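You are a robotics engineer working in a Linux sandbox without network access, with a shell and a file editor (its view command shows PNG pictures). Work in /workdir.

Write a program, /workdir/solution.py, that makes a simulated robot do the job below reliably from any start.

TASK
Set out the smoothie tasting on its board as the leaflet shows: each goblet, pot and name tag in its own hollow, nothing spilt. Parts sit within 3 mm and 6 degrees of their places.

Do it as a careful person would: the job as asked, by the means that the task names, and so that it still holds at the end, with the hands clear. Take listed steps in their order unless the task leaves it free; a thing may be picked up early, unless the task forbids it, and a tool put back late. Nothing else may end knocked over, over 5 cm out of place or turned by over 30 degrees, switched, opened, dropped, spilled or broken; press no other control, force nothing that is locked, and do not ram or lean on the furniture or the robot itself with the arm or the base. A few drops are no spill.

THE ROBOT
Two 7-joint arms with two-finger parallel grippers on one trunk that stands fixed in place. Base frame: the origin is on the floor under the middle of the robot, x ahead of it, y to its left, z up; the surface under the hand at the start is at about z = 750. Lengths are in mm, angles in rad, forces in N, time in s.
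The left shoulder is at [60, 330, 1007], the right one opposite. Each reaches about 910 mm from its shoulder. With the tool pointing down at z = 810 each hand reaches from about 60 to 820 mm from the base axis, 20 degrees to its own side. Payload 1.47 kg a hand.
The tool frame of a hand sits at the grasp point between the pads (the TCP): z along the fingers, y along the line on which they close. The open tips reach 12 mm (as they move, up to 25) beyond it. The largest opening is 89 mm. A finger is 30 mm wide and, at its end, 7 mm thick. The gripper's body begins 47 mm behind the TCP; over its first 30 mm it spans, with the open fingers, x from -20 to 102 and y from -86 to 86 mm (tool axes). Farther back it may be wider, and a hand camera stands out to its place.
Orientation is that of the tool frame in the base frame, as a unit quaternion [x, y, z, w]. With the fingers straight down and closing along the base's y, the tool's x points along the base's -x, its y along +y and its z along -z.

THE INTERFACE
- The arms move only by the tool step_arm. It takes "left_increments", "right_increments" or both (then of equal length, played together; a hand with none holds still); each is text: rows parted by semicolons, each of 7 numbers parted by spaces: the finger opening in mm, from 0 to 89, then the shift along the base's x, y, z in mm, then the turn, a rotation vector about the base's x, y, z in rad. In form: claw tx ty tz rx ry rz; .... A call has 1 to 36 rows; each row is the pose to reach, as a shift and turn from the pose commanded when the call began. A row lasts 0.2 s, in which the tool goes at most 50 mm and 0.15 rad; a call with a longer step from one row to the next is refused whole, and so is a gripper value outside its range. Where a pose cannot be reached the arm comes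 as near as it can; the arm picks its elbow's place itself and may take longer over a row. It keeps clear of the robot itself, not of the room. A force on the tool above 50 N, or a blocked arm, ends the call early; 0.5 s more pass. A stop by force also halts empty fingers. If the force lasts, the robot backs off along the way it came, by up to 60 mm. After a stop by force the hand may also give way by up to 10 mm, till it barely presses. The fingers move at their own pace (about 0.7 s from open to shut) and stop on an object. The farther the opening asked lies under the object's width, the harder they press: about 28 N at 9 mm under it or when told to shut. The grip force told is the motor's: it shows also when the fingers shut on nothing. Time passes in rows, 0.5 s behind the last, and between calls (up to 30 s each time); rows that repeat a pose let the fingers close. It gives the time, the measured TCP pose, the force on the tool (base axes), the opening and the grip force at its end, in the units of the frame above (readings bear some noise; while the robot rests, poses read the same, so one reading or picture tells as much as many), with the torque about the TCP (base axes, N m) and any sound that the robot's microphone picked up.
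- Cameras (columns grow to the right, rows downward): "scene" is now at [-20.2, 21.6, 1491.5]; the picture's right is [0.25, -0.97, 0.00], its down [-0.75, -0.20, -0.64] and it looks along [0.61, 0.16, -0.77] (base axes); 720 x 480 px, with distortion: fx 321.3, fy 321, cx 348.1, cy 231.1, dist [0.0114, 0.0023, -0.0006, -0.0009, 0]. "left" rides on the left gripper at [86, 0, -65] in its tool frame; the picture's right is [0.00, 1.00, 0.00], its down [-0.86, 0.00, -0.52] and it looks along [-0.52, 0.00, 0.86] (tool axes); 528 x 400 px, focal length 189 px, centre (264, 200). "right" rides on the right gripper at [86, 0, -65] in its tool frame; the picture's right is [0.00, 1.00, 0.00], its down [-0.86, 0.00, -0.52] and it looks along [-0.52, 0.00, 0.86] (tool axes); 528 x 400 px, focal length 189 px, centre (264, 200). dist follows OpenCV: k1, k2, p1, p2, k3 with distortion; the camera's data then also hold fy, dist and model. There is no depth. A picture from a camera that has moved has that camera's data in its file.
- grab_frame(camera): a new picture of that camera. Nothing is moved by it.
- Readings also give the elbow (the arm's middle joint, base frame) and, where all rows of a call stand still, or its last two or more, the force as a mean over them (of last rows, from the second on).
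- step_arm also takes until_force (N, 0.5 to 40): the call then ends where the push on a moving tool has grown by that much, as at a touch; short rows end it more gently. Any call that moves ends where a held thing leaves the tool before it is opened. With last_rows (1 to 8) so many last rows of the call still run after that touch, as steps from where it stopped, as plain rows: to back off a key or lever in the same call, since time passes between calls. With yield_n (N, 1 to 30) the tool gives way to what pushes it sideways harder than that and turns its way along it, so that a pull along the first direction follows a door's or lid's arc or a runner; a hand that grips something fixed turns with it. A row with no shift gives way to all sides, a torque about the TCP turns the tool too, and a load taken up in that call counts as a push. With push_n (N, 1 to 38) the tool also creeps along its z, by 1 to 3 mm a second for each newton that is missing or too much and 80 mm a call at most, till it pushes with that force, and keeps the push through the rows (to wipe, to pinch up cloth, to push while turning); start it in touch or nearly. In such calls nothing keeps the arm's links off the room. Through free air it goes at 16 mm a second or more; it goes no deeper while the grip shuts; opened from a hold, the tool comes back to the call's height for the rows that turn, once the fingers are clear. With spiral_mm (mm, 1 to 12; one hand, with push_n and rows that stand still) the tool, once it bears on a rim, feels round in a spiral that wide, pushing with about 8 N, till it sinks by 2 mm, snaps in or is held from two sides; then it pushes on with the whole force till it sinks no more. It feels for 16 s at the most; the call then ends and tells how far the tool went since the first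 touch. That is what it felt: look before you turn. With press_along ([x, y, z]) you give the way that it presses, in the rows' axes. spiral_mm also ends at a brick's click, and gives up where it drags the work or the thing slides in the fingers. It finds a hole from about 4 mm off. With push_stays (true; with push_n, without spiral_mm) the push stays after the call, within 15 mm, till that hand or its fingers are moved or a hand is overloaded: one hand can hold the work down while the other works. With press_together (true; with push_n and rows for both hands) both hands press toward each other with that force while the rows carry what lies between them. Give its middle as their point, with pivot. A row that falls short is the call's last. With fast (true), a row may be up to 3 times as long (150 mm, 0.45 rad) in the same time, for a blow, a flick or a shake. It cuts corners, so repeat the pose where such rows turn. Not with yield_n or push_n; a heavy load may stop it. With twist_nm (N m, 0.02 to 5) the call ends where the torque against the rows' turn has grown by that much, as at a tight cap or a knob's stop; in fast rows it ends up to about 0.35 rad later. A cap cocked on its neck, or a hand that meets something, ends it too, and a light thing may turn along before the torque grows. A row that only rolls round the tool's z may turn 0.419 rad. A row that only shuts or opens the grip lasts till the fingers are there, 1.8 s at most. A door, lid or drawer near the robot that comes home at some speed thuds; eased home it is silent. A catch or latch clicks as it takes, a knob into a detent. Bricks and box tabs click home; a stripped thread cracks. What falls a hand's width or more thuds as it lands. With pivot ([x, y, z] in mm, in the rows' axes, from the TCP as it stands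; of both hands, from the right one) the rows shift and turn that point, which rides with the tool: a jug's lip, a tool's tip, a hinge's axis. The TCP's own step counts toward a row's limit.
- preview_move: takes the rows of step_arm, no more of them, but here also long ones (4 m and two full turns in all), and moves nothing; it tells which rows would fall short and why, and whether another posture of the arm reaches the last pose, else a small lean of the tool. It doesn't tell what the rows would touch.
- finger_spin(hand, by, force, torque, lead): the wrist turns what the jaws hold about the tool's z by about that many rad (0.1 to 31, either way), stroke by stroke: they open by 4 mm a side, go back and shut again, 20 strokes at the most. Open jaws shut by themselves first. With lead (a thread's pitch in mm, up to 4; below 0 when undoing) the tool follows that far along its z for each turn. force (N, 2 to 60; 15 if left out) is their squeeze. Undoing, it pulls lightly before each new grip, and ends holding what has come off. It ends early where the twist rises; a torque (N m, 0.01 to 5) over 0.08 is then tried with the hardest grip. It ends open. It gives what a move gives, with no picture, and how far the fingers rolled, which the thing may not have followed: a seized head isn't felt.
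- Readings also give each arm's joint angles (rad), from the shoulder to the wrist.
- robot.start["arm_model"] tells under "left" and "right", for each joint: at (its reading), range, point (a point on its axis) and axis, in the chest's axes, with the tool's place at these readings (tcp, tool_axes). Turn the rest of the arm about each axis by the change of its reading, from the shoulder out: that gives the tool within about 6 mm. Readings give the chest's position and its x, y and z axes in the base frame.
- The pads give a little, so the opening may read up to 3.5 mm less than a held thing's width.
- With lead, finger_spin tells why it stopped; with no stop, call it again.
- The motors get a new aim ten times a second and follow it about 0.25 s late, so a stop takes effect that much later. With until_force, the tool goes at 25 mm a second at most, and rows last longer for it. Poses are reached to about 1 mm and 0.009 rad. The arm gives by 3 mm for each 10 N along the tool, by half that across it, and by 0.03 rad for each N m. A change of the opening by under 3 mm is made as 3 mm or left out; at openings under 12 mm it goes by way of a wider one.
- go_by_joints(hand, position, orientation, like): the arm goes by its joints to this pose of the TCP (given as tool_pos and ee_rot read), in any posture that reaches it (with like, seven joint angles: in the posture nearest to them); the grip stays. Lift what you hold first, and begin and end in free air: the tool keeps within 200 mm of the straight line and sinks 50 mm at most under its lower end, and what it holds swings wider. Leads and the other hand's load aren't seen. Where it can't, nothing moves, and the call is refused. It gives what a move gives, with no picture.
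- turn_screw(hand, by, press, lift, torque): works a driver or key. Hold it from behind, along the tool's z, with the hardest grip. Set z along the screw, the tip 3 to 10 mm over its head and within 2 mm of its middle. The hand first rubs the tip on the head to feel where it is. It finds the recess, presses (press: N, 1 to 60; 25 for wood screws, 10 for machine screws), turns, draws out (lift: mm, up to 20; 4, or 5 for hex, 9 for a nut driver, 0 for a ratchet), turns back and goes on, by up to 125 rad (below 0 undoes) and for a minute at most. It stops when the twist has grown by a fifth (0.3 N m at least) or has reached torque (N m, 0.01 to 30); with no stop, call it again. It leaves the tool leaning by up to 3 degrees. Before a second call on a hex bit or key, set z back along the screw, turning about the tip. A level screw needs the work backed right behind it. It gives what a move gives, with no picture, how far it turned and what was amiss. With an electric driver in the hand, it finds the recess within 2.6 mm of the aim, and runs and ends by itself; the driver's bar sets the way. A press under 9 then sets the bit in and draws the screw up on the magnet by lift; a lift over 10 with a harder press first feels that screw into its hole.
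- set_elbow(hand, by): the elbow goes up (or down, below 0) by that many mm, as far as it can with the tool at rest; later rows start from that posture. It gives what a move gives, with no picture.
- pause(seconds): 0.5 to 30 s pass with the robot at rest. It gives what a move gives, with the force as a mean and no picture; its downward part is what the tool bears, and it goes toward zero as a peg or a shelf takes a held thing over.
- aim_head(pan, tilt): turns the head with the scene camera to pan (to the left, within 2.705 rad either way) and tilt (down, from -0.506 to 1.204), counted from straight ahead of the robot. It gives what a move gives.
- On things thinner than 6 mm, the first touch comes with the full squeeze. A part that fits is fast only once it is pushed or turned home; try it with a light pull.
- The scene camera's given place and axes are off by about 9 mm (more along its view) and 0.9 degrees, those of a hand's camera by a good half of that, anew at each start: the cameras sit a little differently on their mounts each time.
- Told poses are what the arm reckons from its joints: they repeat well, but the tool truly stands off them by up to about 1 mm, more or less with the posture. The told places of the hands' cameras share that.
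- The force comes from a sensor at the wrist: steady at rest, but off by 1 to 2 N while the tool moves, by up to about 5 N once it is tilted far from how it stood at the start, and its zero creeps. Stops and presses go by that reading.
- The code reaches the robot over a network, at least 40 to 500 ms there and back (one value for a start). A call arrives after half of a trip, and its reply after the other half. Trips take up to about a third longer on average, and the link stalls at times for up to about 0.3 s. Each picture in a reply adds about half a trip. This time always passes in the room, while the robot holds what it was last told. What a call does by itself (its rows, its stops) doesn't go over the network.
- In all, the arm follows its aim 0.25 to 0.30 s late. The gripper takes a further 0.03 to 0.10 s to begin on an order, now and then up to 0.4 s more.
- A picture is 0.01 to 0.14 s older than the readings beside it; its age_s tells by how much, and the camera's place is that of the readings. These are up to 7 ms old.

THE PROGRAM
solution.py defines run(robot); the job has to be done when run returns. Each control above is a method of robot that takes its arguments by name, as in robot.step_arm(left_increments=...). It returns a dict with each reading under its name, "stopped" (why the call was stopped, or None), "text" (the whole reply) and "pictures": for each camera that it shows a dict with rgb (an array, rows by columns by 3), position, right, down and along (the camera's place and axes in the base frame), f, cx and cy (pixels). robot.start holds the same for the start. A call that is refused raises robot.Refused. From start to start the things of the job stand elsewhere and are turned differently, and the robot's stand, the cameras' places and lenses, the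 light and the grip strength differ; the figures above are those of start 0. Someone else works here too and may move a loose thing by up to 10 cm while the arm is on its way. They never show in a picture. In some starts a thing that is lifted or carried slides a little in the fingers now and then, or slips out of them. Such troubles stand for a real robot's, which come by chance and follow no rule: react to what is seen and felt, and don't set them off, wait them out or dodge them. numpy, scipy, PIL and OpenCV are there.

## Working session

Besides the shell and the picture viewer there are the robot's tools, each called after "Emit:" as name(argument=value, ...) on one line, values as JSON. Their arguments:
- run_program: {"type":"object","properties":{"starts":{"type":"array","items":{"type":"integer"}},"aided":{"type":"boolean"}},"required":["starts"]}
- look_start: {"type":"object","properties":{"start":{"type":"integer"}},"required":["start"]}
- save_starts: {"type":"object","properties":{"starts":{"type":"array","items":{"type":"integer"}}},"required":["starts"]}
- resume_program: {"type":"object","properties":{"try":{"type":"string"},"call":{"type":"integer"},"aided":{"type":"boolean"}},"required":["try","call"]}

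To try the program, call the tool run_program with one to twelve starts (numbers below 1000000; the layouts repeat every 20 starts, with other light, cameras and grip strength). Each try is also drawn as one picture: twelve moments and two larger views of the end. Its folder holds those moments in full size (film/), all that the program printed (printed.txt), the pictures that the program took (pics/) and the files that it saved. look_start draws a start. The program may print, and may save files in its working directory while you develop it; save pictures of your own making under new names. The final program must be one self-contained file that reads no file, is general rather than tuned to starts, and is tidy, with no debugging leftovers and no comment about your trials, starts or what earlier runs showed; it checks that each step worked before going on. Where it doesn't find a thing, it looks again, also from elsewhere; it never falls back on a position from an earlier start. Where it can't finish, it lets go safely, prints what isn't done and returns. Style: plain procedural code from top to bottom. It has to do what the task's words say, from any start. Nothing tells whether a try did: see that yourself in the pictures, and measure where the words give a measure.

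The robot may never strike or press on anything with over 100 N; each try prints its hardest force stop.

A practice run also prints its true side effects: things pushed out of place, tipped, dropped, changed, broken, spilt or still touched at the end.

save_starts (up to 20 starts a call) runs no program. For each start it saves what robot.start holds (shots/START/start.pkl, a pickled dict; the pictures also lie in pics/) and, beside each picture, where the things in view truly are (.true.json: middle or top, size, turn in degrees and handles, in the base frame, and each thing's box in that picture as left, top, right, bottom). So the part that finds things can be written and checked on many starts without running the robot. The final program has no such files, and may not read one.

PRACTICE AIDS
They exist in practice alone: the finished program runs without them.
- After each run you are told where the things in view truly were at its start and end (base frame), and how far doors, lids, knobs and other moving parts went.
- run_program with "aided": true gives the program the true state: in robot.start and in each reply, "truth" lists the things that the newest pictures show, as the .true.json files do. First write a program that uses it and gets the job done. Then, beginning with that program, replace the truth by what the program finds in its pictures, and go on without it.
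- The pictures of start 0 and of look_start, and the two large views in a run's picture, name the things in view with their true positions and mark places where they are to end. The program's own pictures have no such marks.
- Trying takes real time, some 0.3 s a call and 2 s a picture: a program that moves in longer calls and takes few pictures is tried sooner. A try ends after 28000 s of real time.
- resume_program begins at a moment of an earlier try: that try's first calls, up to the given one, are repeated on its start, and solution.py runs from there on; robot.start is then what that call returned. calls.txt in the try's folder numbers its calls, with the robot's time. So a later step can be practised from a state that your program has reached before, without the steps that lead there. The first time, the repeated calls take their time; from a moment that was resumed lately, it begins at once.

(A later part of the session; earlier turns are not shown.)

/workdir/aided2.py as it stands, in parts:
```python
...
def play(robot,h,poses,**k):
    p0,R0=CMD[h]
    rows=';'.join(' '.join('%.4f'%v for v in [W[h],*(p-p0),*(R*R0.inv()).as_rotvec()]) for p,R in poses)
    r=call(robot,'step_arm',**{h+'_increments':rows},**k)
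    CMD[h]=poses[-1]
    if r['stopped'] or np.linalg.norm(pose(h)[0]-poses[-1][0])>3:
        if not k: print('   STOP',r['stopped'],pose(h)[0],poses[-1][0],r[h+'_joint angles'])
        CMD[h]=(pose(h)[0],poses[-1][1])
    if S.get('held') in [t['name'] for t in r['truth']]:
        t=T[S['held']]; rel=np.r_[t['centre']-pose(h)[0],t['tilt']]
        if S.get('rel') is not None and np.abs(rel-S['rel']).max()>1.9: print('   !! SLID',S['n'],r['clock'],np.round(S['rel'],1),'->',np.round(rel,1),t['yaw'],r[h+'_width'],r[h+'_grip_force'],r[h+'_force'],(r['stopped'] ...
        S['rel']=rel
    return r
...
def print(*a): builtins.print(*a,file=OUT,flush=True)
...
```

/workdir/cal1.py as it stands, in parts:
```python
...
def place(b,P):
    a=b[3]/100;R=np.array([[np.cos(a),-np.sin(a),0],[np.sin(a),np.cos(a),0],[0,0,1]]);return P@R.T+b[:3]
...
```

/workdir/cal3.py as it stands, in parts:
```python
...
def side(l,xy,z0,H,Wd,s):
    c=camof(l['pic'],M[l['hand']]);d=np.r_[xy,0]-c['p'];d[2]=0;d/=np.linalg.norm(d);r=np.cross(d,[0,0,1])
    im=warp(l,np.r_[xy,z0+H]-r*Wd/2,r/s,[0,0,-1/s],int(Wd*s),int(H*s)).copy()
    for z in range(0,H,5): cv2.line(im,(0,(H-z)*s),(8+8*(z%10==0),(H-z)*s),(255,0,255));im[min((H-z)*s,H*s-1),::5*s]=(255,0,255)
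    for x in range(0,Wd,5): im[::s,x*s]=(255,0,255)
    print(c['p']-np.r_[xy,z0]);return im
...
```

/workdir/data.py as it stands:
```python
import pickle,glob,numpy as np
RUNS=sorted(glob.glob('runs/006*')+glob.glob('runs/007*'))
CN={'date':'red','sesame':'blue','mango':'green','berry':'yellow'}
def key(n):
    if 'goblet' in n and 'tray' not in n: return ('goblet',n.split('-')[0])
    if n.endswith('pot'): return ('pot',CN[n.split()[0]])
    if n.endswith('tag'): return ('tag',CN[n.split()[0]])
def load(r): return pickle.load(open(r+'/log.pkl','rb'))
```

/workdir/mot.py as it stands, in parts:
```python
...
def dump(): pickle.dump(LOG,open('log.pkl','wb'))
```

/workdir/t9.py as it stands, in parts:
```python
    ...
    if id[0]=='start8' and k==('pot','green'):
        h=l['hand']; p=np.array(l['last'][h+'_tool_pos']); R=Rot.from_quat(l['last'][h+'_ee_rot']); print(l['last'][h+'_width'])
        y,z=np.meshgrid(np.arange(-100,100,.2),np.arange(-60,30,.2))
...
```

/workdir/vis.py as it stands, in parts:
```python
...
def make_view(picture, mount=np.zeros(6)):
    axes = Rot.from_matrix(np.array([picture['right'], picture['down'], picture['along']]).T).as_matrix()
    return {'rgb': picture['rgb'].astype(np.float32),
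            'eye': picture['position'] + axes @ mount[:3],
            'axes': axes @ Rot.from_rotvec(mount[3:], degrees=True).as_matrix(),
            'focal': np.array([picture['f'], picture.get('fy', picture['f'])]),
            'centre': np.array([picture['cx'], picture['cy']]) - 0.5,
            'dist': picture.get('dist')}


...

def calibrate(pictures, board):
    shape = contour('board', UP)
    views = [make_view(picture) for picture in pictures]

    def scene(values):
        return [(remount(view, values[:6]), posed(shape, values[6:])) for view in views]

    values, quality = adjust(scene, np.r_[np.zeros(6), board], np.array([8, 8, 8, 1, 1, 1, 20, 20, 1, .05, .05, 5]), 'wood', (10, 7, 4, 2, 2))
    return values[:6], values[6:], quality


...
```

```bash
cd /workdir; cat > core.py <<'E'
"""Set out the smoothie tasting: goblets, then pots, then name tags, each in its own hollow.

Lengths are in mm and angles in degrees. A pose is a 4 x 4 matrix in the base frame. A part's
origin is the middle of its foot, the board's the middle of its top. A part is (kind, colour).
"""
from itertools import product
from types import SimpleNamespace

import cv2
import numpy as np
from scipy.ndimage import gaussian_filter1d
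from scipy.optimize import least_squares
from scipy.spatial.transform import Rotation

# The leaflet's layout on the board, in the leaflet's order: a row per kind, a column per colour.
ROWS = {'goblet': 50, 'pot': -16, 'tag': -64}
COLUMNS = {'red': 105, 'blue': 35, 'green': -35, 'yellow': -105}
PARTS = list(product(ROWS, COLUMNS))

# Heights of the surfaces, and the board's measures.
TRAY_FLOOR = 754
BOARD_TOP = 773
HOLLOW_DEPTH = 10
BOARD_HALF = np.array([85, 145])

# The parts' measures and how they are handled; heights count from the part's foot.
HEIGHT = {'goblet': 105, 'pot': 30, 'tag': 44}
WIDTH = {'goblet': 51, 'pot': 41.5, 'tag': 46}
PAD_HEIGHT = {'goblet': 63, 'pot': 30, 'tag': 32}
TIP_HEIGHT = {'goblet': 52, 'pot': 14, 'tag': 21}
CARRY_LEVEL = {'goblet': 890, 'pot': 822, 'tag': 825}

# The robot.
SIDE = {'left': 1, 'right': -1}
UPPER_ARM, FOREARM, SHOULDER_OFFSET, WRIST_TO_TCP = 297.7, 351.2, 76, 246.5
EASY_STRETCH = 630
TIP_REACH = 23
TRAVEL_LEVEL = 950

UP = np.array([0.0, 0.0, 1.0])


# ---------------------------------------------------------------- poses

def frame(position, turn=(0, 0, 0)):
    """A pose from a position and a rotation vector."""
    pose = np.eye(4)
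    pose[:3, :3] = Rotation.from_rotvec(turn, degrees=True).as_matrix()
    pose[:3, 3] = position
    return pose


def pointing_down(position, yaw=0, lean=0):
    """A tool pose with the fingers down; the hand faces along yaw and its tips lean that way."""
    return frame(position, yaw * UP) @ frame(0, (0, 180 - lean, 0))


def shifted(pose, shift):
    return frame(shift) @ pose


def at_level(pose, level):
    return shifted(pose, (level - pose[2, 3]) * UP)


def varied(pose, change, pivot=0):
    """The pose shifted by change[:3] and turned by change[3:], about a point on its own z."""
    return pose @ frame(change[:3] + pivot * UP, change[3:]) @ frame(-pivot * UP)


def yaw_of(pose):
    return np.degrees(np.arctan2(-pose[0, 1], pose[1, 1]))


def turn_between(start, end):
    return Rotation.from_matrix(end[:3, :3] @ start[:3, :3].T).as_rotvec(degrees=True)


def apart(one, other):
    """The horizontal distance between two poses."""
    return np.linalg.norm(one[:2, 3] - other[:2, 3])


def into(pose, points):
    """Points of the base frame in the pose's own frame."""
    return (points - pose[:3, 3]) @ pose[:3, :3]


# ---------------------------------------------------------------- pictures

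def make_view(picture, mount=np.zeros(6)):
    """A picture with its camera's pose, corrected by how the camera sits on its mount."""
    axes = Rotation.from_matrix(np.array([picture['right'], picture['down'], picture['along']]).T)
    return SimpleNamespace(
        rgb=picture['rgb'].astype(np.float32),
        pose=varied(frame(picture['position'], axes.as_rotvec(degrees=True)), mount),
        focal=np.array([picture['f'], picture.get('fy', picture['f'])]),
        centre=np.array([picture['cx'], picture['cy']]) - 0.5,
        dist=picture.get('dist'))


def project(view, points):
    local = into(view.pose, points)
    flat = np.clip(local[..., :2] / np.maximum(local[..., 2:], 1e-3), -5, 5)
    if view.dist is not None:
        k1, k2, p1, p2, k3 = view.dist
        r2 = (flat ** 2).sum(-1, keepdims=True)
        flat = flat * (1 + k1 * r2 + k2 * r2 ** 2 + k3 * r2 ** 3 + 2 * flat @ [[p2], [p1]]) + r2 * [p2, p1]
    return flat * view.focal + view.centre


def in_picture(view, pixels):
    return ((pixels > 4) & (pixels < np.array(view.rgb.shape[1::-1]) - 5)).all(-1)


def sample(view, pixels):
    pixels = pixels.astype(np.float32)
    return cv2.remap(view.rgb, pixels[..., 0], pixels[..., 1], cv2.INTER_CUBIC,
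                     borderMode=cv2.BORDER_REPLICATE).clip(0, 255)


def tint(rgb, colour):
    """How strongly each pixel shows the colour."""
    r, g, b = np.moveaxis(rgb, -1, 0)
    if colour == 'wood':
        return (g - b / 4) / 255
    if colour == 'red':
        lead = np.minimum(r - b, r - 2 * g + b)
    elif colour == 'blue':
        lead = np.minimum(b - r, 2 * (b - g))
    elif colour == 'green':
        lead = 1.5 * np.minimum(g - r + 10, g - b)
    else:
        lead = g - b - abs(r - g) / 2
    return np.clip(lead / (np.maximum(np.maximum(r, g), b) + 25), 0, 0.6)


# ---------------------------------------------------------------- rough search by colour

def pattern(kind, x, y):
    """A thing seen from above, as layers of (height, where its colour is, where it is not)."""
    r = np.hypot(x, y)
    if kind == 'goblet':
        return [(102, abs(r - 21.5) < 2, (abs(r - 29) < 2) | (abs(r - 13) < 2)),
                (2, abs(r - 17) < 4, abs(r - 29) < 3)]
    if kind == 'pot':
        return [(29, abs(r - 20) < 1.5, (abs(r - 27) < 2) | (r < 11))]
    if kind == 'tag':
        outside = np.maximum(abs(x) - 3, abs(y) - 23)
        return [(43, outside < 0, abs(outside - 6) < 2.5)]
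    outside = np.maximum(abs(x) - BOARD_HALF[0], abs(y) - BOARD_HALF[1])
    slots = np.min([np.maximum(abs(x - ROWS['tag']) - 4, abs(y - column) - 24) for column in COLUMNS.values()], 0)
    return [(0, abs(outside + 6) < 5, abs(outside - 8) < 7), (0, abs(slots - 6) < 3, slots < 0)]


def search(views, thing, around, reach, yaws=(0,), count=1):
    """The best matches of an upright thing within reach of a point, at that point's level: (score, pose)."""
    kind, colour = thing
    cell, half = (3, 180) if kind == 'board' else (2, 36)
    ky, kx = np.meshgrid(*[np.arange(-half, half + 1, cell)] * 2)
    dy, dx = np.meshgrid(*[np.arange(-half - reach, half + reach + 1, cell)] * 2)
    grid = np.stack([dx, dy, 0 * dx], -1) + around
    layers = []
    for height, _, _ in pattern(kind, kx, ky):
        pixels = [project(view, grid + height * UP) for view in views]
        seen = np.array([in_picture(view, p) for view, p in zip(views, pixels)])
        tints = np.array([tint(sample(view, p), colour) for view, p in zip(views, pixels)])
        layers.append(((tints * seen).sum(0) / np.maximum(seen.sum(0), 1)).astype(np.float32))
    scores = []
    for yaw in yaws:
        c, s = np.cos(np.radians(yaw)), np.sin(np.radians(yaw))
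        kernels = [on / on.sum() - off / off.sum() for _, on, off in pattern(kind, c * kx + s * ky, c * ky - s * kx)]
        scores.append(np.mean([cv2.filter2D(layer, -1, kernel) for layer, kernel in zip(layers, kernels)], 0))
    score = np.where(np.hypot(dx, dy) <= reach, np.max(scores, 0), -1)
    matches = []
    for _ in range(count):
        peak = np.unravel_index(score.argmax(), score.shape)
        matches.append((score[peak], frame(grid[peak], yaws[np.argmax([s[peak] for s in scores])] * UP)))
        score[np.hypot(dx - dx[peak], dy - dy[peak]) < 8] = -1
    return matches


# ---------------------------------------------------------------- exact fit by edges

def arc(radius, height, first, last, side=1):
    """Outline points on a level circle, each as (point, direction away from the colour, tangent)."""
    angles = np.radians(np.arange(first, last + 1, 10))
    out = np.stack([np.cos(angles), np.sin(angles), 0 * angles], 1)
    return np.stack([radius * out + height * UP, side * out, np.cross(UP, out)], 1)


def line(start, end, out):
    """Outline points on a straight edge, in the form that arc gives."""
    length = np.linalg.norm(np.subtract(end, start))
    return np.array([[point, out, np.subtract(end, start) / length]
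                     for point in np.linspace(start, end, int(length / 3) + 1)])


def outline(kind, eye):
    """The edges of a thing's colour that show from the eye, both in the thing's own frame."""
    near = np.degrees(np.arctan2(eye[1], eye[0]))
    far = near + 180
    if kind == 'goblet':
        edges = [arc(22.3, 104.6, far - 85, far + 85), arc(22.3, 100.9, near - 75, near + 75),
                 arc(19.6, 104.6, near - 65, near + 65, -1), arc(19.6, 100.9, far - 55, far + 55, -1),
                 arc(22.1, 0, near - 80, near + 80),
                 arc(22.1, 2.5, near + 90, near + 120), arc(22.1, 2.5, near - 120, near - 90)]
    elif kind == 'pot':
        edges = [arc(20.55, 30, far - 110, far + 110), arc(18.2, 30, near - 70, near + 70, -1),
                 arc(15.5, 0, near - 60, near + 60)]
    elif kind == 'tag':
        x = 3 * np.sign(eye[0])
        edges = [line([-x, -20, 43.9], [-x, 20, 43.9], UP), line([x, -20, 0.8], [x, 20, 0.8], -UP),
                 line([x, -17, 41], [x, 17, 41], -UP), line([x, -17, 15], [x, 17, 15], UP)]
        for s in (-1, 1):
            edges += [line([x, 22.65 * s, 12], [x, 22.65 * s, 42], [0, s, 0]),
                      line([x, 20 * s, 17], [x, 20 * s, 38], [0, -s, 0])]
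    else:
        x, y = BOARD_HALF
        edges = [line([x * s, 10 - y, 0], [x * s, y - 10, 0], [s, 0, 0]) for s in (-1, 1)]
        edges += [line([10 - x, y * s, 0], [x - 10, y * s, 0], [0, s, 0]) for s in (-1, 1)]
    return np.concatenate(edges)


def placed(shape, pose):
    """An outline in the base frame."""
    turned = shape @ pose[:3, :3].T
    turned[:, 0] += pose[:3, 3]
    return turned


def find_edges(view, shape, colour, window):
    """For each outline point the edge within `window` pixels across it: (pixels, normals, found)."""
    pixels = project(view, shape[:, 0])
    along = project(view, shape[:, 0] + 0.1 * shape[:, 2]) - pixels
    along /= np.linalg.norm(along, axis=1, keepdims=True) + 1e-9
    normals = along[:, ::-1] * [1, -1]
    outward = project(view, shape[:, 0] + 0.1 * shape[:, 1]) - pixels
    normals *= np.sign((outward * normals).sum(1, keepdims=True))
    steps = np.arange(-window - 3, window + 3.1, 0.5)
    across = pixels[:, None] + steps[:, None] * normals[:, None]
    profile = np.mean([sample(view, across + k * along[:, None]) for k in (-1, 0, 1)], 0)
    steps = steps[6:-6]
    slope = np.linalg.norm(gaussian_filter1d(profile, 1.2, axis=1, order=1), axis=2)[:, 6:-6]
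    if colour == 'wood':  # any edge counts but that of a dark finger
        light = profile.max(2)
        slope *= np.minimum(light[:, :-12], light[:, 12:]) > 0.4 * light.max(1, keepdims=True)
    else:  # an edge counts where the colour ends
        shade = tint(profile, colour)
        slope *= np.clip((shade[:, 3:-9] - shade[:, 9:-3]) / 0.15, 0, 1)
    peak = (slope * np.exp(-0.5 * (steps / window) ** 2))[:, 1:-1].argmax(1) + 1
    before, at, after = np.take_along_axis(slope, peak[:, None] + [-1, 0, 1], 1).T
    shift = steps[peak] + 0.25 * np.clip((after - before) / np.maximum(2 * at - before - after, 1e-6), -2, 2)
    found = (at > 2.5) & (at >= 0.95 * np.maximum(before, after)) & in_picture(view, pixels)
    return pixels + shift[:, None] * normals, normals, found


def adjust(model, spread, colour, windows):
    """Fit the changes that model() turns into (view, outline) pairs; spread is their expected size.

    Returns the changes and the quality: the share of the outline that lies on an edge.
    """
    def misses(change):
        return np.concatenate([((project(view, shape[:, 0]) - pixels) * normals).sum(1)[found]
                               for (view, shape), (pixels, normals, found) in zip(model(change), edges)])

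    def costs(change):
        miss, scale = misses(change), 0.2 + 0.15 * window
        return np.r_[np.sign(miss) * scale * np.sqrt(np.log1p((miss / scale) ** 2)), change / spread]

    change = np.zeros(len(spread))
    for window in windows:
        edges = [find_edges(view, shape, colour, window) for view, shape in model(change)]
        change = least_squares(costs, change, x_scale=spread, ftol=1e-3).x
    shown = sum(in_picture(view, project(view, shape[:, 0])).sum() for view, shape in model(change))
    return change, (abs(misses(change)) < 1).sum() / max(shown, 40)


def fit(view, thing, pose, spread, windows, sunk=False):
    """A thing's pose, refined in one view, and the fit's quality. A sunk thing's foot is hidden."""
    kind, colour = thing
    shape = outline(kind, into(pose, view.pose[:3, 3]))
    if sunk:
        shape = shape[shape[:, 0, 2] > HOLLOW_DEPTH]
    pivot = PAD_HEIGHT.get(kind, 0)
    change, quality = adjust(lambda change: [(view, placed(shape, varied(pose, change, pivot)))],
                             np.array(spread, float), colour, windows)
    return varied(pose, change, pivot), quality


def fit_mount(pictures, board):
    """From several pictures of the board by one hand: (its camera's mount, the board's pose, quality)."""
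    views = [make_view(picture) for picture in pictures]
    told = [view.pose for view in views]
    _, board = search(views, ('board', 'wood'), board[:3, 3], 60, yaw_of(board) + np.arange(-6, 7, 2))[0]
    shape = outline('board', UP)

    def model(change):
        for view, pose in zip(views, told):
            view.pose = varied(pose, change[:6])
        edges = placed(shape, varied(board, change[6:]))
        return [(view, edges) for view in views]

    spread = np.array([8, 8, 8, 1, 1, 1, 20, 20, 0.7, 0.02, 0.02, 5])
    change, quality = adjust(model, spread, 'wood', (10, 7, 4, 2, 2))
    return change[:6], varied(board, change[6:]), quality


# ---------------------------------------------------------------- what stands where

def look(job):
    return make_view(job.robot.grab_frame(camera=job.hand)['pictures'][job.hand], job.mounts[job.hand])


def hollow(job, part):
    """The pose of a part that sits in its place."""
    return job.board @ frame([ROWS[part[0]], COLUMNS[part[1]], -HOLLOW_DEPTH])


def is_seated(job, part, pose):
    goal = hollow(job, part)
    turned = part[0] == 'tag' and abs(yaw_of(pose) - yaw_of(goal)) > 6
    return apart(pose, goal) < 3 and pose[2, 3] < goal[2, 3] + 4.5 and not turned


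def floor_under(job, kind, pose):
    """The level at which a part of this kind would stand at this spot."""
    if any(apart(pose, hollow(job, (kind, colour))) < 6 for colour in COLUMNS):
        return BOARD_TOP - HOLLOW_DEPTH
    return BOARD_TOP if (abs(into(job.board, pose[:3, 3])[:2]) < BOARD_HALF).all() else TRAY_FLOOR


def track_board(job, view):
    """Update the board's pose, seeking it anew if it has been moved. Tells whether it was seen."""
    thing, spread = ('board', 'wood'), [2, 2, 0.7, 0.02, 0.02, 0.5]
    board, quality = fit(view, thing, job.board, spread, (4, 2, 2))
    if quality < 0.5:
        yaws = yaw_of(job.board) + np.arange(-30, 31, 2)
        for _, guess in search([view], thing, job.board[:3, 3], 120, yaws, 3):
            board, quality = max((board, quality), fit(view, thing, guess, spread, (8, 4, 2, 2)), key=lambda f: f[1])
    if quality > 0.35:
        job.board = board
    return quality > 0.35


def locate(job, view, part, around, reach):
    """Seek an upright part near a pose and note where it stands. Tells whether it was seen.

    A faint sighting counts only where the part was seen before.
    """
    kind = part[0]
    yaws = np.arange(-45, 46, 15) if kind == 'tag' else (0,)
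    spread = [5, 5, 0.7, 0.05, 0.05, 8 if kind == 'tag' else 0.01]
    floors = [TRAY_FLOOR]
    if apart(around, job.board) < reach + 170:
        floors += [BOARD_TOP - HOLLOW_DEPTH, BOARD_TOP]
    best, best_merit = None, 0.75
    for floor in floors:
        for score, guess in search([view], part, at_level(around, floor)[:3, 3], reach, yaws, 3):
            if score > 0.06 and best_merit < 1.1 and floor_under(job, kind, guess) == floor:
                sunk = kind == 'tag' or floor == BOARD_TOP - HOLLOW_DEPTH
                pose, quality = fit(view, part, guess, spread, (4, 3, 2), sunk)
                merit = quality + score + 0.3 * (part in job.parts and apart(pose, job.parts[part]) < 5)
                if merit > best_merit:
                    best, best_merit = frame(pose[:3, 3], yaw_of(pose) * UP), merit
    if best is not None:
        job.parts[part] = best
    return best is not None


def scan(job, wanted):
    """Look down from the hand, update the wanted parts and list those that were seen."""
    view = look(job)
    if apart(tool(job), job.board) < 200:
        track_board(job, view)
    return [part for part in wanted
            if (locate(job, view, part, job.parts[part], 130) if part in job.parts
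                else locate(job, view, part, tool(job), 260))]


def find_held(job, view, part, sunk=False):
    """The pose of the part in the fingers, where it may have slid or swung; None if it is not seen."""
    expected = tool(job) @ np.linalg.inv(job.grip)
    spread = [3, 3, 3, 3, 3, 2 if part[0] == 'tag' else 0.01]
    fits = [fit(view, part, expected, spread, (5, 3, 2), sunk)]
    if fits[0][1] < 0.8:
        changes = [(0, 0, 6, 0, 0, 0), (0, 0, -6, 0, 0, 0), (0, 0, -12, 0, 0, 0), (0, 0, 0, 0, 8, 0), (0, 0, 0, 0, -8, 0)]
        for change in np.array(changes, float):
            guess = varied(expected, change, PAD_HEIGHT[part[0]])
            pose, quality = fit(view, part, guess, spread, (8, 5, 3, 2), sunk)
            fits.append((pose, quality - 0.05))
    pose, quality = max(fits, key=lambda f: f[1])
    if quality < 0.3:
        return None
    job.grip = np.linalg.inv(pose) @ tool(job)
    return pose


# ---------------------------------------------------------------- moving an arm

def tool(job):
    turn = Rotation.from_quat(job.reading[job.hand + '_ee_rot']).as_rotvec(degrees=True)
    return frame(job.reading[job.hand + '_tool_pos'], turn)


def wrist(hand, pose):
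    """The wrist's middle as seen from the shoulder."""
    return pose[:3, 3] - WRIST_TO_TCP * pose[:3, 2] - [60, 330 * SIDE[hand], 1007]


def stretch(hand, pose):
    """How far upper arm and forearm must span for a tool pose."""
    span = wrist(hand, pose)
    along = span @ pose[:3, 2]
    return np.hypot(np.linalg.norm(span - along * pose[:3, 2]) - SHOULDER_OFFSET, along)


def wrist_roll(hand, pose):
    """How far the last joint stands from its stop for a tool pose."""
    x, y, _ = wrist(hand, pose)
    return (SIDE[hand] * (yaw_of(pose) - np.degrees(np.arctan2(y, x))) + 90) % 360 - 90


def within_reach(hand, pose):
    """The pose, drawn toward the shoulder as far as needed."""
    inward = wrist(hand, pose) * [-1, -1, 0]
    while stretch(hand, pose) > EASY_STRETCH:
        pose = shifted(pose, 0.01 * inward)
    return pose


def elbow_up(hand, pose):
    """Rough joint angles (rad) for a tool pose, with the elbow straight above the arm's line."""
    x, y, z = wrist(hand, pose)
    out = np.hypot(x, y) - SHOULDER_OFFSET
    span = min(np.hypot(out, z), UPPER_ARM + FOREARM - 1)
    at_shoulder = np.arccos((UPPER_ARM ** 2 + span ** 2 - FOREARM ** 2) / (2 * UPPER_ARM * span))
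    at_elbow = np.arccos((UPPER_ARM ** 2 + FOREARM ** 2 - span ** 2) / (2 * UPPER_ARM * FOREARM))
    shoulder = np.pi / 2 - np.arctan2(z, out) - at_shoulder - 0.177
    elbow = np.pi - at_elbow + 0.4
    roll = np.clip(np.radians(wrist_roll(hand, pose) - 180), -3, 3)
    return [float(a) for a in (-SIDE[hand] * np.arctan2(y, x), shoulder, 0, elbow, 0, np.pi - shoulder - elbow, roll)]


def step(job, shifts, turns, **options):
    """Play rows on the working hand. Tells whether they ran to their end."""
    rows = '; '.join(' '.join('%.4f' % value for value in (job.opening, *shift, *np.radians(turn)))
                     for shift, turn in zip(shifts, turns))
    job.reading = job.robot.step_arm(**{job.hand + '_increments': rows}, **options)
    return not job.reading['stopped']


def glide(job, *poses, speed=200):
    """Move the tool through the poses, starting and ending softly so that nothing slops over."""
    start = tool(job)
    corners = np.array([pose[:3, 3] - start[:3, 3] for pose in (start, *poses)])
    marks = np.r_[0, np.cumsum(np.linalg.norm(np.diff(corners, axis=0), axis=1) + 1e-6)]
    turn = turn_between(start, poses[-1])
    count = int(np.clip(np.ceil(max(8 * marks[-1] / speed, np.linalg.norm(turn) / 5)), 2, 36))
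    shares = (1 - np.cos(np.pi * np.arange(1, count + 1) / count)) / 2
    shifts = np.stack([np.interp(shares * marks[-1], marks, axis) for axis in corners.T], 1)
    return step(job, shifts, shares[:, None] * turn)


def rise(job, level):
    return tool(job)[2, 3] > level - 2 or glide(job, at_level(tool(job), level), speed=180)


def feel_down(job, depth, stride):
    """Lower the tool until it touches something. Tells whether it did."""
    shifts = -np.linspace(0, depth, int(np.clip(np.ceil(depth / stride), 1, 36)) + 1)[1:, None] * UP
    return not step(job, shifts, 0 * shifts, until_force=3)


def set_fingers(job, opening):
    job.opening = opening
    step(job, np.zeros((2, 3)), np.zeros((2, 3)))


def swing(job, pose):
    """Take the empty hand high above the table to a pose, and its arm into an easy posture."""
    rise(job, TRAVEL_LEVEL)
    try:
        job.reading = job.robot.go_by_joints(hand=job.hand, position=pose[:3, 3].tolist(), like=elbow_up(job.hand, pose),
                                             orientation=Rotation.from_matrix(pose[:3, :3]).as_quat().tolist())
    except job.robot.Refused:
        glide(job, pose)


def park(job):
    swing(job, pointing_down([300, 430 * SIDE[job.hand], 1000], 50 * SIDE[job.hand]))


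def visit(job, hand, pose):
    """Bring a hand, wide open, as near to a high pose as it reaches; the other hand makes way."""
    if hand != job.hand:
        park(job)
        job.hand = hand
    rise(job, TRAVEL_LEVEL)
    job.opening = 89
    swing(job, within_reach(hand, pose))
    if job.reading[hand + '_width'] < 85:
        set_fingers(job, 89)


# ---------------------------------------------------------------- getting ready

def calibrate(job, hand):
    """Learn how a hand's camera sits, and where the board lies, from three views of it."""
    for ahead in (0, -40):
        spots = [(-10, 950, 90 * SIDE[hand], 0), (-30, 900, 0, -15), (20, 870, 0, 10)]
        poses = [pointing_down([job.board[0, 3] + ahead + dx, job.board[1, 3], z], yaw, lean) for dx, z, yaw, lean in spots]
        visit(job, hand, poses[0])
        pictures = []
        for pose in poses:
            glide(job, within_reach(hand, pose), speed=250)
            pictures.append(job.robot.grab_frame(camera=hand)['pictures'][hand])
        mount, board, quality = fit_mount(pictures, job.board)
        if quality > 0.6:
            job.mounts[hand], job.board = mount, board
            return True
    return False


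def survey(job, hand, ahead=20, aside=270):
    """Look over the table on a hand's side of the board for the parts that are not yet found."""
    pose = pointing_down([job.board[0, 3] + ahead, job.board[1, 3] + SIDE[hand] * aside, 975])
    yaw = SIDE[hand] * max(0, 20 - wrist_roll(hand, pose))
    visit(job, hand, pointing_down(pose[:3, 3], yaw))
    scan(job, [part for part in PARTS if part not in job.parts])


def get_ready(job):
    """Find the board from the head, then calibrate each hand on it and survey that hand's side."""
    for job.hand in ('left', 'right'):
        park(job)
    for pan in (None, 0.0, 0.5, -0.5):
        if pan is not None:
            job.reading = job.robot.aim_head(pan=pan, tilt=0.9)
        view = make_view(job.robot.grab_frame(camera='scene')['pictures']['scene'])
        score, job.board = search([view], ('board', 'wood'), [500, 0, BOARD_TOP], 450, np.arange(-44, 45, 4))[0]
        for hand in ('right', 'left'):
            if score > 0.08 and hand not in job.mounts and calibrate(job, hand):
                survey(job, hand)
        if len(job.mounts) == 2:
            return True
        park(job)
    return False


def hunt(job, part):
    """Look for a missing part from one place after another. Tells whether it was found."""
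    hands = sorted(SIDE, key=lambda hand: hand != job.hand)
    for spots in ([(20, 270), (120, 330)], [(-90, 270), (0, 0), (60, 150), (20, 450)]):
        for hand, (ahead, aside) in product(hands, spots):
            if part not in job.parts:
                survey(job, hand, ahead, aside)
        hands.reverse()
    return part in job.parts


# ---------------------------------------------------------------- picking a part

def skin(kind, pose):
    """Points on a standing part's outside."""
    angles = np.radians(np.arange(0, 360, 15))
    ring = np.stack([np.cos(angles), np.sin(angles), 0 * angles], 1) * WIDTH[kind] / 2
    if kind == 'tag':
        ring[:, 0] = 3 * np.sign(ring[:, 0])
    points = np.concatenate([ring + height * UP for height in np.linspace(10, HEIGHT[kind], 6)])
    return points @ pose[:3, :3].T + pose[:3, 3]


def clearance(pose, opening, points):
    """The least distance from the points to the pads, the knuckles and the body of a hand."""
    local = into(pose, points)
    boxes = [([0, 0, 2], [15, opening / 2 + 10, 22]), ([0, 0, -34], [18, opening / 2 + 22, 14]), ([41, 0, -97], [61, 86, 50])]
    gaps = np.array([abs(local - middle) - half for middle, half in boxes])
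    return (np.linalg.norm(np.maximum(gaps, 0), axis=2) + np.minimum(gaps.max(2), 0)).min(initial=100)


def plan_grasp(job, part):
    """The hand, the grip (the tool in the part's frame), the part's yaw and the opening that suit best.

    A round part has no yaw of its own; it is given the one from which the hand can best take it.
    """
    kind = part[0]
    source, goal = job.parts[part], hollow(job, part)
    others = np.concatenate([np.empty((0, 3))] + [skin(p[0], pose) for p, pose in job.parts.items() if p != part])
    yaws = [yaw_of(source)] if kind == 'tag' else np.arange(-90, 91, 15)
    plans = []
    for hand, lean, yaw in product(SIDE, range(0, 26, 5), yaws):
        facing = 90 * SIDE[hand] if kind == 'goblet' else 0
        tip = (TIP_HEIGHT[kind] + 15 * np.sin(np.radians(lean))) * UP
        grip = pointing_down(tip, facing, lean) @ frame(-TIP_REACH * UP)
        ends = [frame(source[:3, 3], yaw * UP), goal]
        pick = ends[0] @ grip
        span = max(stretch(hand, at_level(end, level) @ grip) for end in ends for level in (end[2, 3], CARRY_LEVEL[kind]))
        cost = lean + abs(yaw) / 15 + 2 * (hand != job.hand) + 5 * max(0, span - EASY_STRETCH)
        cost += max(0, 20 - wrist_roll(hand, pick)) ** 2 / 20 + max(0, wrist_roll(hand, pick) - 180)
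        if cost < 300:
            for spare in (20, 12):
                tight = max(0, 10 - clearance(pick, WIDTH[kind] + spare, others))
                plans.append((cost + tight ** 2 + (20 - spare), hand, grip, yaw, WIDTH[kind] + spare))
    if not plans:
        return None
    _, hand, grip, yaw, opening = min(plans, key=lambda plan: plan[0])
    return SimpleNamespace(hand=hand, grip=grip, yaw=yaw, opening=opening)


def grasp_pose(job, part, plan):
    yaw = yaw_of(job.parts[part]) if part[0] == 'tag' else plan.yaw
    return frame(job.parts[part][:3, 3], yaw * UP) @ plan.grip


def stayed(job, part, tolerance):
    """Look at a part again. Tells whether it stands where it was last seen."""
    before = job.parts[part]
    return locate(job, look(job), part, before, 30) and apart(before, job.parts[part]) < tolerance


def is_holding(job, part):
    return abs(job.reading[job.hand + '_width'] - WIDTH[part[0]]) < 3.5


def pick(job, part, plan):
    """Close the fingers on a part, looking at every stage. Tells whether they hold it."""
    drop = HEIGHT[part[0]] - TIP_HEIGHT[part[0]] + 22
    job.opening = plan.opening
    for tolerance in (6, 1):
        hover = shifted(grasp_pose(job, part, plan), drop * UP)
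        if not (glide(job, hover) and stayed(job, part, tolerance)):
            return False
    if feel_down(job, tool(job)[2, 3] - grasp_pose(job, part, plan)[2, 3], 5) or not stayed(job, part, 3):
        return False
    set_fingers(job, 0)
    if not is_holding(job, part):
        set_fingers(job, plan.opening)
        return False
    pose = grasp_pose(job, part, plan) @ np.linalg.inv(plan.grip)
    centred = shifted(pose, -into(tool(job), pose[:3, 3] + PAD_HEIGHT[part[0]] * UP)[1] * tool(job)[:3, 1])
    job.grip = np.linalg.inv(centred) @ tool(job)
    return True


# ---------------------------------------------------------------- placing a part

def carry(job, part, goal):
    """Lift the held part and take it above a goal; pots and tags pass in front of the goblets."""
    level = CARRY_LEVEL[part[0]]
    if not (rise(job, level + job.grip[2, 3]) and is_holding(job, part)):
        return False
    here, there = tool(job), at_level(goal, level) @ job.grip
    corner = here
    if part[0] != 'goblet':
        corner = shifted(here, [min(0, there[0, 3] - here[0, 3]), 0, 0])
    return glide(job, corner, there) and is_holding(job, part)


def line_up(job, part, nudge):
    """Bring the held part upright just above its hollow, by what one picture shows of both."""
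    for tries_left in range(5, -1, -1):
        view = look(job)
        pose = find_held(job, view, part)
        if pose is None or not track_board(job, view):
            return False
        goal = hollow(job, part) @ frame([*nudge, HOLLOW_DEPTH + 10])
        miss, turn = apart(pose, goal), np.linalg.norm(turn_between(pose, goal))
        slack = 1 if tries_left > 2 else 2
        if miss < 0.6 * slack and turn < 1.5 * slack and pose[2, 3] < goal[2, 3] + 6:
            return True
        if miss > 15 and not carry(job, part, goal):
            return False
        target = goal @ job.grip
        if not (glide(job, at_level(target, max(target[2, 3], tool(job)[2, 3])), target, speed=120) and is_holding(job, part)):
            return False
    return False


def insert(job, part):
    """Lower the held part into its hollow. If it lands on the rim, lift it and try a little aside."""
    for nudge in [(0, 0), (0, 0), (-1.5, 0), (1.5, 0), (0, -1.5), (0, 1.5), (-3, 0), (3, 0)]:
        if not line_up(job, part, nudge):
            return False
        above = tool(job)[2, 3]
        touched = feel_down(job, above - (hollow(job, part) @ job.grip)[2, 3] + 5, 2)
        pose = find_held(job, look(job), part, sunk=True)
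        if touched and pose is not None and pose[2, 3] < hollow(job, part)[2, 3] + 4.5:
            return True
        if not (rise(job, above + 2) and is_holding(job, part)):
            return False
    return False


def let_go(job, part):
    """Open the fingers a little and draw them straight up, clear of the part."""
    set_fingers(job, WIDTH[part[0]] + 10)
    rise(job, tool(job)[2, 3] + HEIGHT[part[0]] - TIP_HEIGHT[part[0]] + 22)


def put_back(job, part, source):
    """Set a part that could not be placed down where it was taken from."""
    carry(job, part, source)
    if job.reading[job.hand + '_width'] > 5:
        glide(job, shifted(source, 25 * UP) @ job.grip, speed=120)
        feel_down(job, 35, 2)
    let_go(job, part)


# ---------------------------------------------------------------- the job

def set_out(job, part):
    """Find a part, take it and seat it, starting over when a step fails. Tells whether it sits."""
    for _ in range(8):
        plan = plan_grasp(job, part) if hunt(job, part) else None
        if plan is None:
            return False
        above = at_level(grasp_pose(job, part, plan), max(TRAVEL_LEVEL, job.parts[part][2, 3] + HEIGHT[part[0]] + 115))
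        visit(job, plan.hand, shifted(above, above[:3, 0] * [30, 30, 0]))
        nearby = [p for p, pose in job.parts.items() if p == part or p not in job.done and apart(pose, above) < 220]
        if part not in scan(job, nearby):
            del job.parts[part]
            continue
        if is_seated(job, part, job.parts[part]):
            return True
        plan = plan_grasp(job, part)
        if plan is None or plan.hand != job.hand or not pick(job, part, plan):
            continue
        source = tool(job) @ np.linalg.inv(job.grip)
        if carry(job, part, hollow(job, part)) and insert(job, part):
            let_go(job, part)
            job.parts[part] = hollow(job, part)
            if stayed(job, part, 3) and is_seated(job, part, job.parts[part]):
                return True
        elif job.reading[job.hand + '_width'] > 5:
            put_back(job, part, source)
    return False


def run(robot):
    job = SimpleNamespace(robot=robot, reading=robot.start, hand='left', opening=89, grip=None,
                          mounts={}, board=None, parts={}, done=set())
    if not get_ready(job):
        print('Not done: the tasting board was not found, so nothing was set out.')
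        return
    for part in PARTS:
        if set_out(job, part):
            job.done.add(part)
    park(job)
    missing = ['the %s %s' % (colour, kind) for kind, colour in PARTS if (kind, colour) not in job.done]
    print('Not done: ' + ', '.join(missing) + '.' if missing else 'The tasting is set out.')
E
cat > t10.py <<'E'
from data import *
import core,time,sys
from core import *
np.set_printoptions(suppress=True,linewidth=200,precision=2)
M={}; F=[]
of=core.fit
def lf(*a,**k):
    r=of(*a,**k); F.append(r); return r
t0=time.time()
TP={};FP={}
for r in RUNS:
    L=load(r); T=L[0]['truth']
    s,b=search([make_view(L[0]['pic'])],('board','wood'),[500,0,773],450,np.arange(-44,45,4))[0]
    for h in SIDE:
        m,bd,q=fit_mount([l['pic'] for l in L if l['tag']=='cal' and l['hand']==h],b); M[r,h]=(m,bd)
        if q<.85: print(r,h,q)
pickle.dump(M,open('mounts2.pkl','wb')); print(time.time()-t0)
E
python3 t10.py
```

```text
runs/007_start11 right 0.7145187601957586
8.493343353271484
```

```bash
cd /workdir; cat > t11.py <<'E'
from data import *
import core,time,sys
from core import *
np.set_printoptions(suppress=True,linewidth=200,precision=2)
M=pickle.load(open('mounts2.pkl','rb'))
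t0=time.time(); TP={};FP={}
for r in RUNS:
    L=load(r)
    for i,l in enumerate(L):
        if l['tag'] not in('survey','end') : continue
        m,bd=M[r,l['hand']]; v=make_view(l['pic'],m); job=SimpleNamespace(board=bd)
        for n,t in l['truth'].items():
            k=key(n)
            if not k: continue
            for floor in (754,763,773):
                for s,g in search([v],k,[*l['last'][l['hand']+'_tool_pos'][:2],floor],260,np.arange(-45,46,15) if k[0]=='tag' else (0,),3):
                    if s<.06 or floor_under(job,k[0],g)!=floor: continue
                    p,q=fit(v,k,g,[5,5,.7,.05,.05,8 if k[0]=='tag' else .01],(4,3,2),k[0]=='tag' or floor==763)
                    e=np.linalg.norm(p[:2,3]-t['centre'][:2])
                    (TP if e<4 else FP).setdefault((k[0],l['tag']),[]).append((round(float(s+q),2),round(float(s),2),round(float(q),2),round(float(e)),k[1],r[14:],i,floor))
for k in sorted(TP):
    print(k,len(TP[k]),'median',np.median([a[:3] for a in TP[k]],0)); print('  T',sorted(TP[k])[:5]); print('  F',sorted(FP.get(k,[]))[::-1][:5])
print(time.time()-t0)
E
python3 t11.py
```

```text
('goblet', 'end') 86 median [1.   0.27 0.82]
  T [(0.27, 0.17, 0.1, 2, 'green', '4', 46, 763), (0.33, 0.15, 0.18, 3, 'blue', '5', 49, 763), (0.35, 0.17, 0.18, 3, 'green', '12', 48, 763), (0.36, 0.11, 0.25, 3, 'yellow', '5', 49, 763), (0.36, 0.15, 0.22, 2, 'green', '13', 46, 763)]
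  F [(1.0, 0.31, 0.68, 22, 'yellow', '11', 46, 763), (0.96, 0.29, 0.67, 10, 'green', '5', 49, 773), (0.88, 0.14, 0.73, 71, 'yellow', '5', 49, 763), (0.86, 0.31, 0.55, 15, 'blue', '7', 46, 773), (0.86, 0.28, 0.58, 12, 'blue', '10', 48, 773)]
('goblet', 'survey') 113 median [1.07 0.23 0.84]
  T [(0.79, 0.08, 0.71, 1, 'green', '10', 9, 754), (0.8, 0.09, 0.71, 1, 'green', '12', 9, 754), (0.81, 0.09, 0.72, 1, 'green', '7', 9, 754), (0.84, 0.13, 0.71, 1, 'red', '12', 9, 754), (0.84, 0.14, 0.71, 2, 'red', '4', 9, 754)]
  F [(0.78, 0.12, 0.66, 147, 'yellow', '13', 9, 754), (0.75, 0.15, 0.6, 146, 'yellow', '6', 9, 754), (0.74, 0.12, 0.61, 145, 'yellow', '10', 9, 754), (0.71, 0.16, 0.55, 147, 'yellow', '14', 9, 754), (0.69, 0.14, 0.55, 145, 'yellow', '4', 9, 754)]
('pot', 'end') 60 median [0.95 0.18 0.8 ]
  T [(0.66, 0.13, 0.53, 4, 'green', '5', 49, 773), (0.67, 0.17, 0.5, 1, 'red', '10', 48, 763), (0.67, 0.22, 0.45, 3, 'red', '15', 49, 763), (0.72, 0.25, 0.47, 3, 'red', '8', 46, 763), (0.74, 0.22, 0.53, 3, 'red', '0', 46, 763)]
  F [(1.11, 0.17, 0.94, 6, 'yellow', '9', 46, 773), (1.11, 0.17, 0.94, 5, 'yellow', '15', 49, 773), (0.97, 0.16, 0.8, 4, 'yellow', '6', 46, 773), (0.95, 0.16, 0.78, 5, 'yellow', '8', 46, 773), (0.94, 0.16, 0.78, 6, 'yellow', '13', 46, 773)]
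('pot', 'survey') 60 median [1.05 0.28 0.78]
  T [(0.69, 0.26, 0.43, 1, 'red', '0', 4, 754), (0.7, 0.27, 0.43, 3, 'red', '16', 4, 754), (0.71, 0.28, 0.43, 1, 'red', '9', 4, 754), (0.73, 0.26, 0.47, 3, 'red', '10', 4, 754), (0.73, 0.28, 0.45, 2, 'red', '4', 4, 754)]
  F [(0.91, 0.21, 0.71, 19, 'yellow', '11', 4, 754), (0.79, 0.12, 0.67, 17, 'green', '11', 4, 754), (0.76, 0.19, 0.57, 23, 'blue', '11', 4, 754), (0.74, 0.11, 0.63, 718, 'red', '9', 9, 754), (0.68, 0.28, 0.39, 578, 'green', '13', 9, 754)]
('tag', 'end') 63 median [1.08 0.38 0.71]
  T [(0.81, 0.27, 0.54, 2, 'red', '10', 48, 763), (0.81, 0.34, 0.47, 1, 'blue', '1', 59, 763), (0.88, 0.39, 0.49, 1, 'blue', '4', 46, 763), (0.88, 0.39, 0.49, 2, 'blue', '10', 48, 763), (0.89, 0.36, 0.53, 1, 'blue', '16', 48, 763)]
  F [(1.34, 0.53, 0.82, 7, 'green', '8', 46, 773), (1.21, 0.42, 0.79, 7, 'green', '8', 46, 773), (1.16, 0.48, 0.68, 6, 'green', '9', 46, 773), (1.13, 0.47, 0.66, 6, 'green', '15', 49, 773), (1.13, 0.38, 0.75, 11, 'red', '3', 46, 773)]
('tag', 'survey') 96 median [1.29 0.39 0.88]
  T [(0.74, 0.32, 0.42, 0, 'blue', '4', 4, 754), (0.78, 0.39, 0.39, 3, 'blue', '5', 4, 754), (0.8, 0.33, 0.47, 1, 'blue', '10', 4, 754), (0.8, 0.33, 0.47, 2, 'blue', '16', 4, 754), (0.8, 0.41, 0.39, 2, 'blue', '4', 4, 754)]
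  F [(0.92, 0.44, 0.47, 8, 'green', '7', 4, 754), (0.92, 0.42, 0.5, 14, 'green', '7', 4, 754), (0.91, 0.43, 0.47, 7, 'green', '3', 4, 754), (0.9, 0.41, 0.49, 15, 'green', '3', 4, 754), (0.9, 0.41, 0.49, 8, 'green', '14', 4, 754)]
59.69298052787781
```

```bash
cd /workdir; python3 - <<'E'
s=open('core.py').read()
def rep(a,b):
    global s
    assert s.count(a)==1,a
    s=s.replace(a,b)
rep("hollow(job, (kind, colour))) < 6 for","hollow(job, (kind, colour))) < 25 for")
rep('''def locate(job, view, part, around, reach):
    """Seek an upright part near a pose and note where it stands. Tells whether it was seen.

    A faint sighting counts only where the part was seen before.
    """''','''def locate(job, view, part, around, reach, least=1.0):
    """Seek an upright part near a pose and note where it stands. Tells whether it was seen.

    A sighting's merit must reach `least`, or less where the picture is burnt out.
    """''')
rep("best, best_merit = None, 0.75","best, best_merit = None, least - 0.6 * (view.rgb[..., 1] > 250).mean()")
rep("best_merit < 1.1 and","best_merit < 1.3 and")
rep("merit = quality + score + 0.3 * (part in job.parts and apart(pose, job.parts[part]) < 5)","merit = quality + 2 * min(score, 0.3)")
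rep("locate(job, look(job), part, before, 30)","locate(job, look(job), part, before, 30, least=0.75)")
rep("""        nearby = [p for p, pose in job.parts.items() if p == part or p not in job.done and apart(pose, above) < 220]
""","""        nearby = [p for p in PARTS if p == part or p not in job.done and apart(job.parts.get(p, above), above) < 220]
""")
open('core.py','w').write(s)
E
cat > tail.py <<'E'


# ======== practice logging
import pickle, time, traceback
_CN = {'date': 'red', 'sesame': 'blue', 'mango': 'green', 'berry': 'yellow'}
_S = dict(n=0, T={}, LOG=[], clock=0, stack=[], job=None, fits=[])
_OUT = open('out.txt', 'w')
def _p(*a): print('%d t%.0f' % (_S['n'], _S['clock']), *a, file=_OUT, flush=True)
def _key(n):
    if 'goblet' in n and 'tray' not in n: return ('goblet', n.split('-')[0])
    if n.endswith('pot'): return ('pot', _CN[n.split()[0]])
    if n.endswith('tag'): return ('tag', _CN[n.split()[0]])
    return n
def _r(a, d=1): return np.round(np.asarray(a, float), d).tolist()
class _Proxy:
    def __init__(s, r): s.r = r; s.start = r.start; s.Refused = r.Refused
    def __getattr__(s, f):
        def call(**k):
            _S['n'] += 1
            try: r = getattr(s.r, f)(**k)
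            except s.Refused as e: _p('!! REFUSED', f, e); raise
            _S['clock'] = r.get('clock', _S['clock'])
            for t in r.get('truth', []):
                o = _S['T'].get(_key(t['name']))
                if o and 'carry' not in _S['stack'] and 'insert' not in _S['stack'] and 'put_back' not in _S['stack'] and (np.abs(np.subtract(o['centre'], t['centre'])).max() > 2 or abs(o['tilt'] - t['tilt']) > 3):
                    _p('!! MOVED', t['name'], o['centre'], '->', t['centre'], t['yaw'], t['tilt'], _S['stack'])
                _S['T'][_key(t['name'])] = t
            if r.get('stopped') and not ('insert' in _S['stack'] and 'as much as was asked' in r['stopped']): _p('!! STOP', _S['stack'], r['stopped'][:150])
            if f == 'grab_frame':
                j = _S['job']; pic = r['pictures'][k['camera']]
                _S['LOG'].append(dict(n=_S['n'], stack=list(_S['stack']), part=_S.get('part'), hand=k['camera'], pic=pic, truth=dict(_S['T']), mount=j.mounts.get(k['camera']), board=j.board, grip=j.grip, parts=dict(j.parts), reading={a: b for a, b in j.reading.items() if a not in ('pictures', 'truth', 'text')}))
            return r
        return call
def _wrap(name, after=None):
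    f = globals()[name]
    def g(job, *a, **k):
        _S['job'] = job; _S['stack'].append(name)
        if name == 'set_out': _S['part'] = a[0]
        if name == 'locate': _S['fits'] = []
        r = f(job, *a, **k)
        _S['stack'].pop()
        if after: after(job, r, *a, **k)
        return r
    globals()[name] = g
_fit = fit
def fit(*a, **k):
    r = _fit(*a, **k); _S['fits'].append(round(float(r[1]), 2)); return r
def _err(part, pose):
    t = _S['T'].get(part)
    return t and _r((pose @ [0, 0, HEIGHT[part[0]] / 2, 1])[:3] - t['centre'])
def _loc(job, r, view, part, *a, **k):
    e = _err(part, job.parts[part]) if r else None
    bad = not r or (e and np.abs(e[:2]).max() > 3)
    if part == _S.get('part') or (r and bad): _p('!!' if bad else '  ', 'locate', _S['stack'][1:], part, r, e, _S['fits'])
def _held(job, r, view, part, sunk=False):
    if r is None: _p('!! held not seen', part, _S['fits'][-6:]); return
    t, b = _S['T'].get(part), _S['T'].get('tasting board')
    _p('   held', 'sunk' if sunk else '', 'rel hollow', _r(r[:3, 3] - hollow(job, part)[:3, 3]), 'turn', _r(turn_between(hollow(job, part), r)), 'err', t and _r(np.array(_err(part, r)) - job.board[:3, 3] + [*b['centre'][:2], 773]), t and t['tilt'], 'q', _S['fits'][-1], 'w', job.reading[job.hand + '_width'], 'F', job.reading[job.hand + '_force'])
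def _done(job, r, part):
    t, b = _S['T'].get(part), _S['T'].get('tasting board')
    e = t and _r(np.array([*t['centre'][:2], t['foot_top_z'][0]]) - (frame([*b['centre'][:2], 773], (b['yaw'] + 90) * UP) @ [ROWS[part[0]], COLUMNS[part[1]], -10, 1])[:3])
    _p('== ' + ('ok' if r else '!! FAILED'), part, e, t and (t['tilt'], t['yaw']))
_wrap('locate', _loc); _wrap('find_held', _held); _wrap('set_out', _done)
_wrap('plan_grasp', lambda job, r, part: _p('   plan', r and (r.hand, round(float(r.yaw)), round(np.degrees(np.arccos(min(1, -r.grip[2, 2])))), r.opening)))
_wrap('calibrate', lambda job, r, h: _p('   cal' if r else '!! cal', h, r and _r(job.mounts[h]), _r(job.board[:3, 3])))
_wrap('survey', lambda job, r, *a: _p('   survey', a, len(job.parts)))
_wrap('track_board', lambda job, r, v: (not r or _S['fits'][-1] < .5) and _p('!! board', r, _S['fits'][-4:]))
for _n in ('pick', 'carry', 'insert', 'line_up'):
    _wrap(_n, lambda job, r, *a, _n=_n: r or _p('!! failed', _n, job.reading[job.hand + '_width']))
_wrap('put_back', lambda *a: _p('!! put back')); _wrap('let_go'); _wrap('stayed'); _wrap('scan')
_wrap('get_ready')
_run = run
def run(robot):
    t0 = time.process_time()
    try: _run(_Proxy(robot))
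    except Exception: _p('!! CRASH', traceback.format_exc()); raise
    finally: _p('cpu', time.process_time() - t0); pickle.dump(_S['LOG'], open('log.pkl', 'wb'))
E
cat core.py tail.py > solution.py; df -h /workdir | tail -1; du -sh runs; wc -l core.py
```

```text
/dev/vda        252G  2.7G   79G   4% /
941M	runs
751 core.py
```

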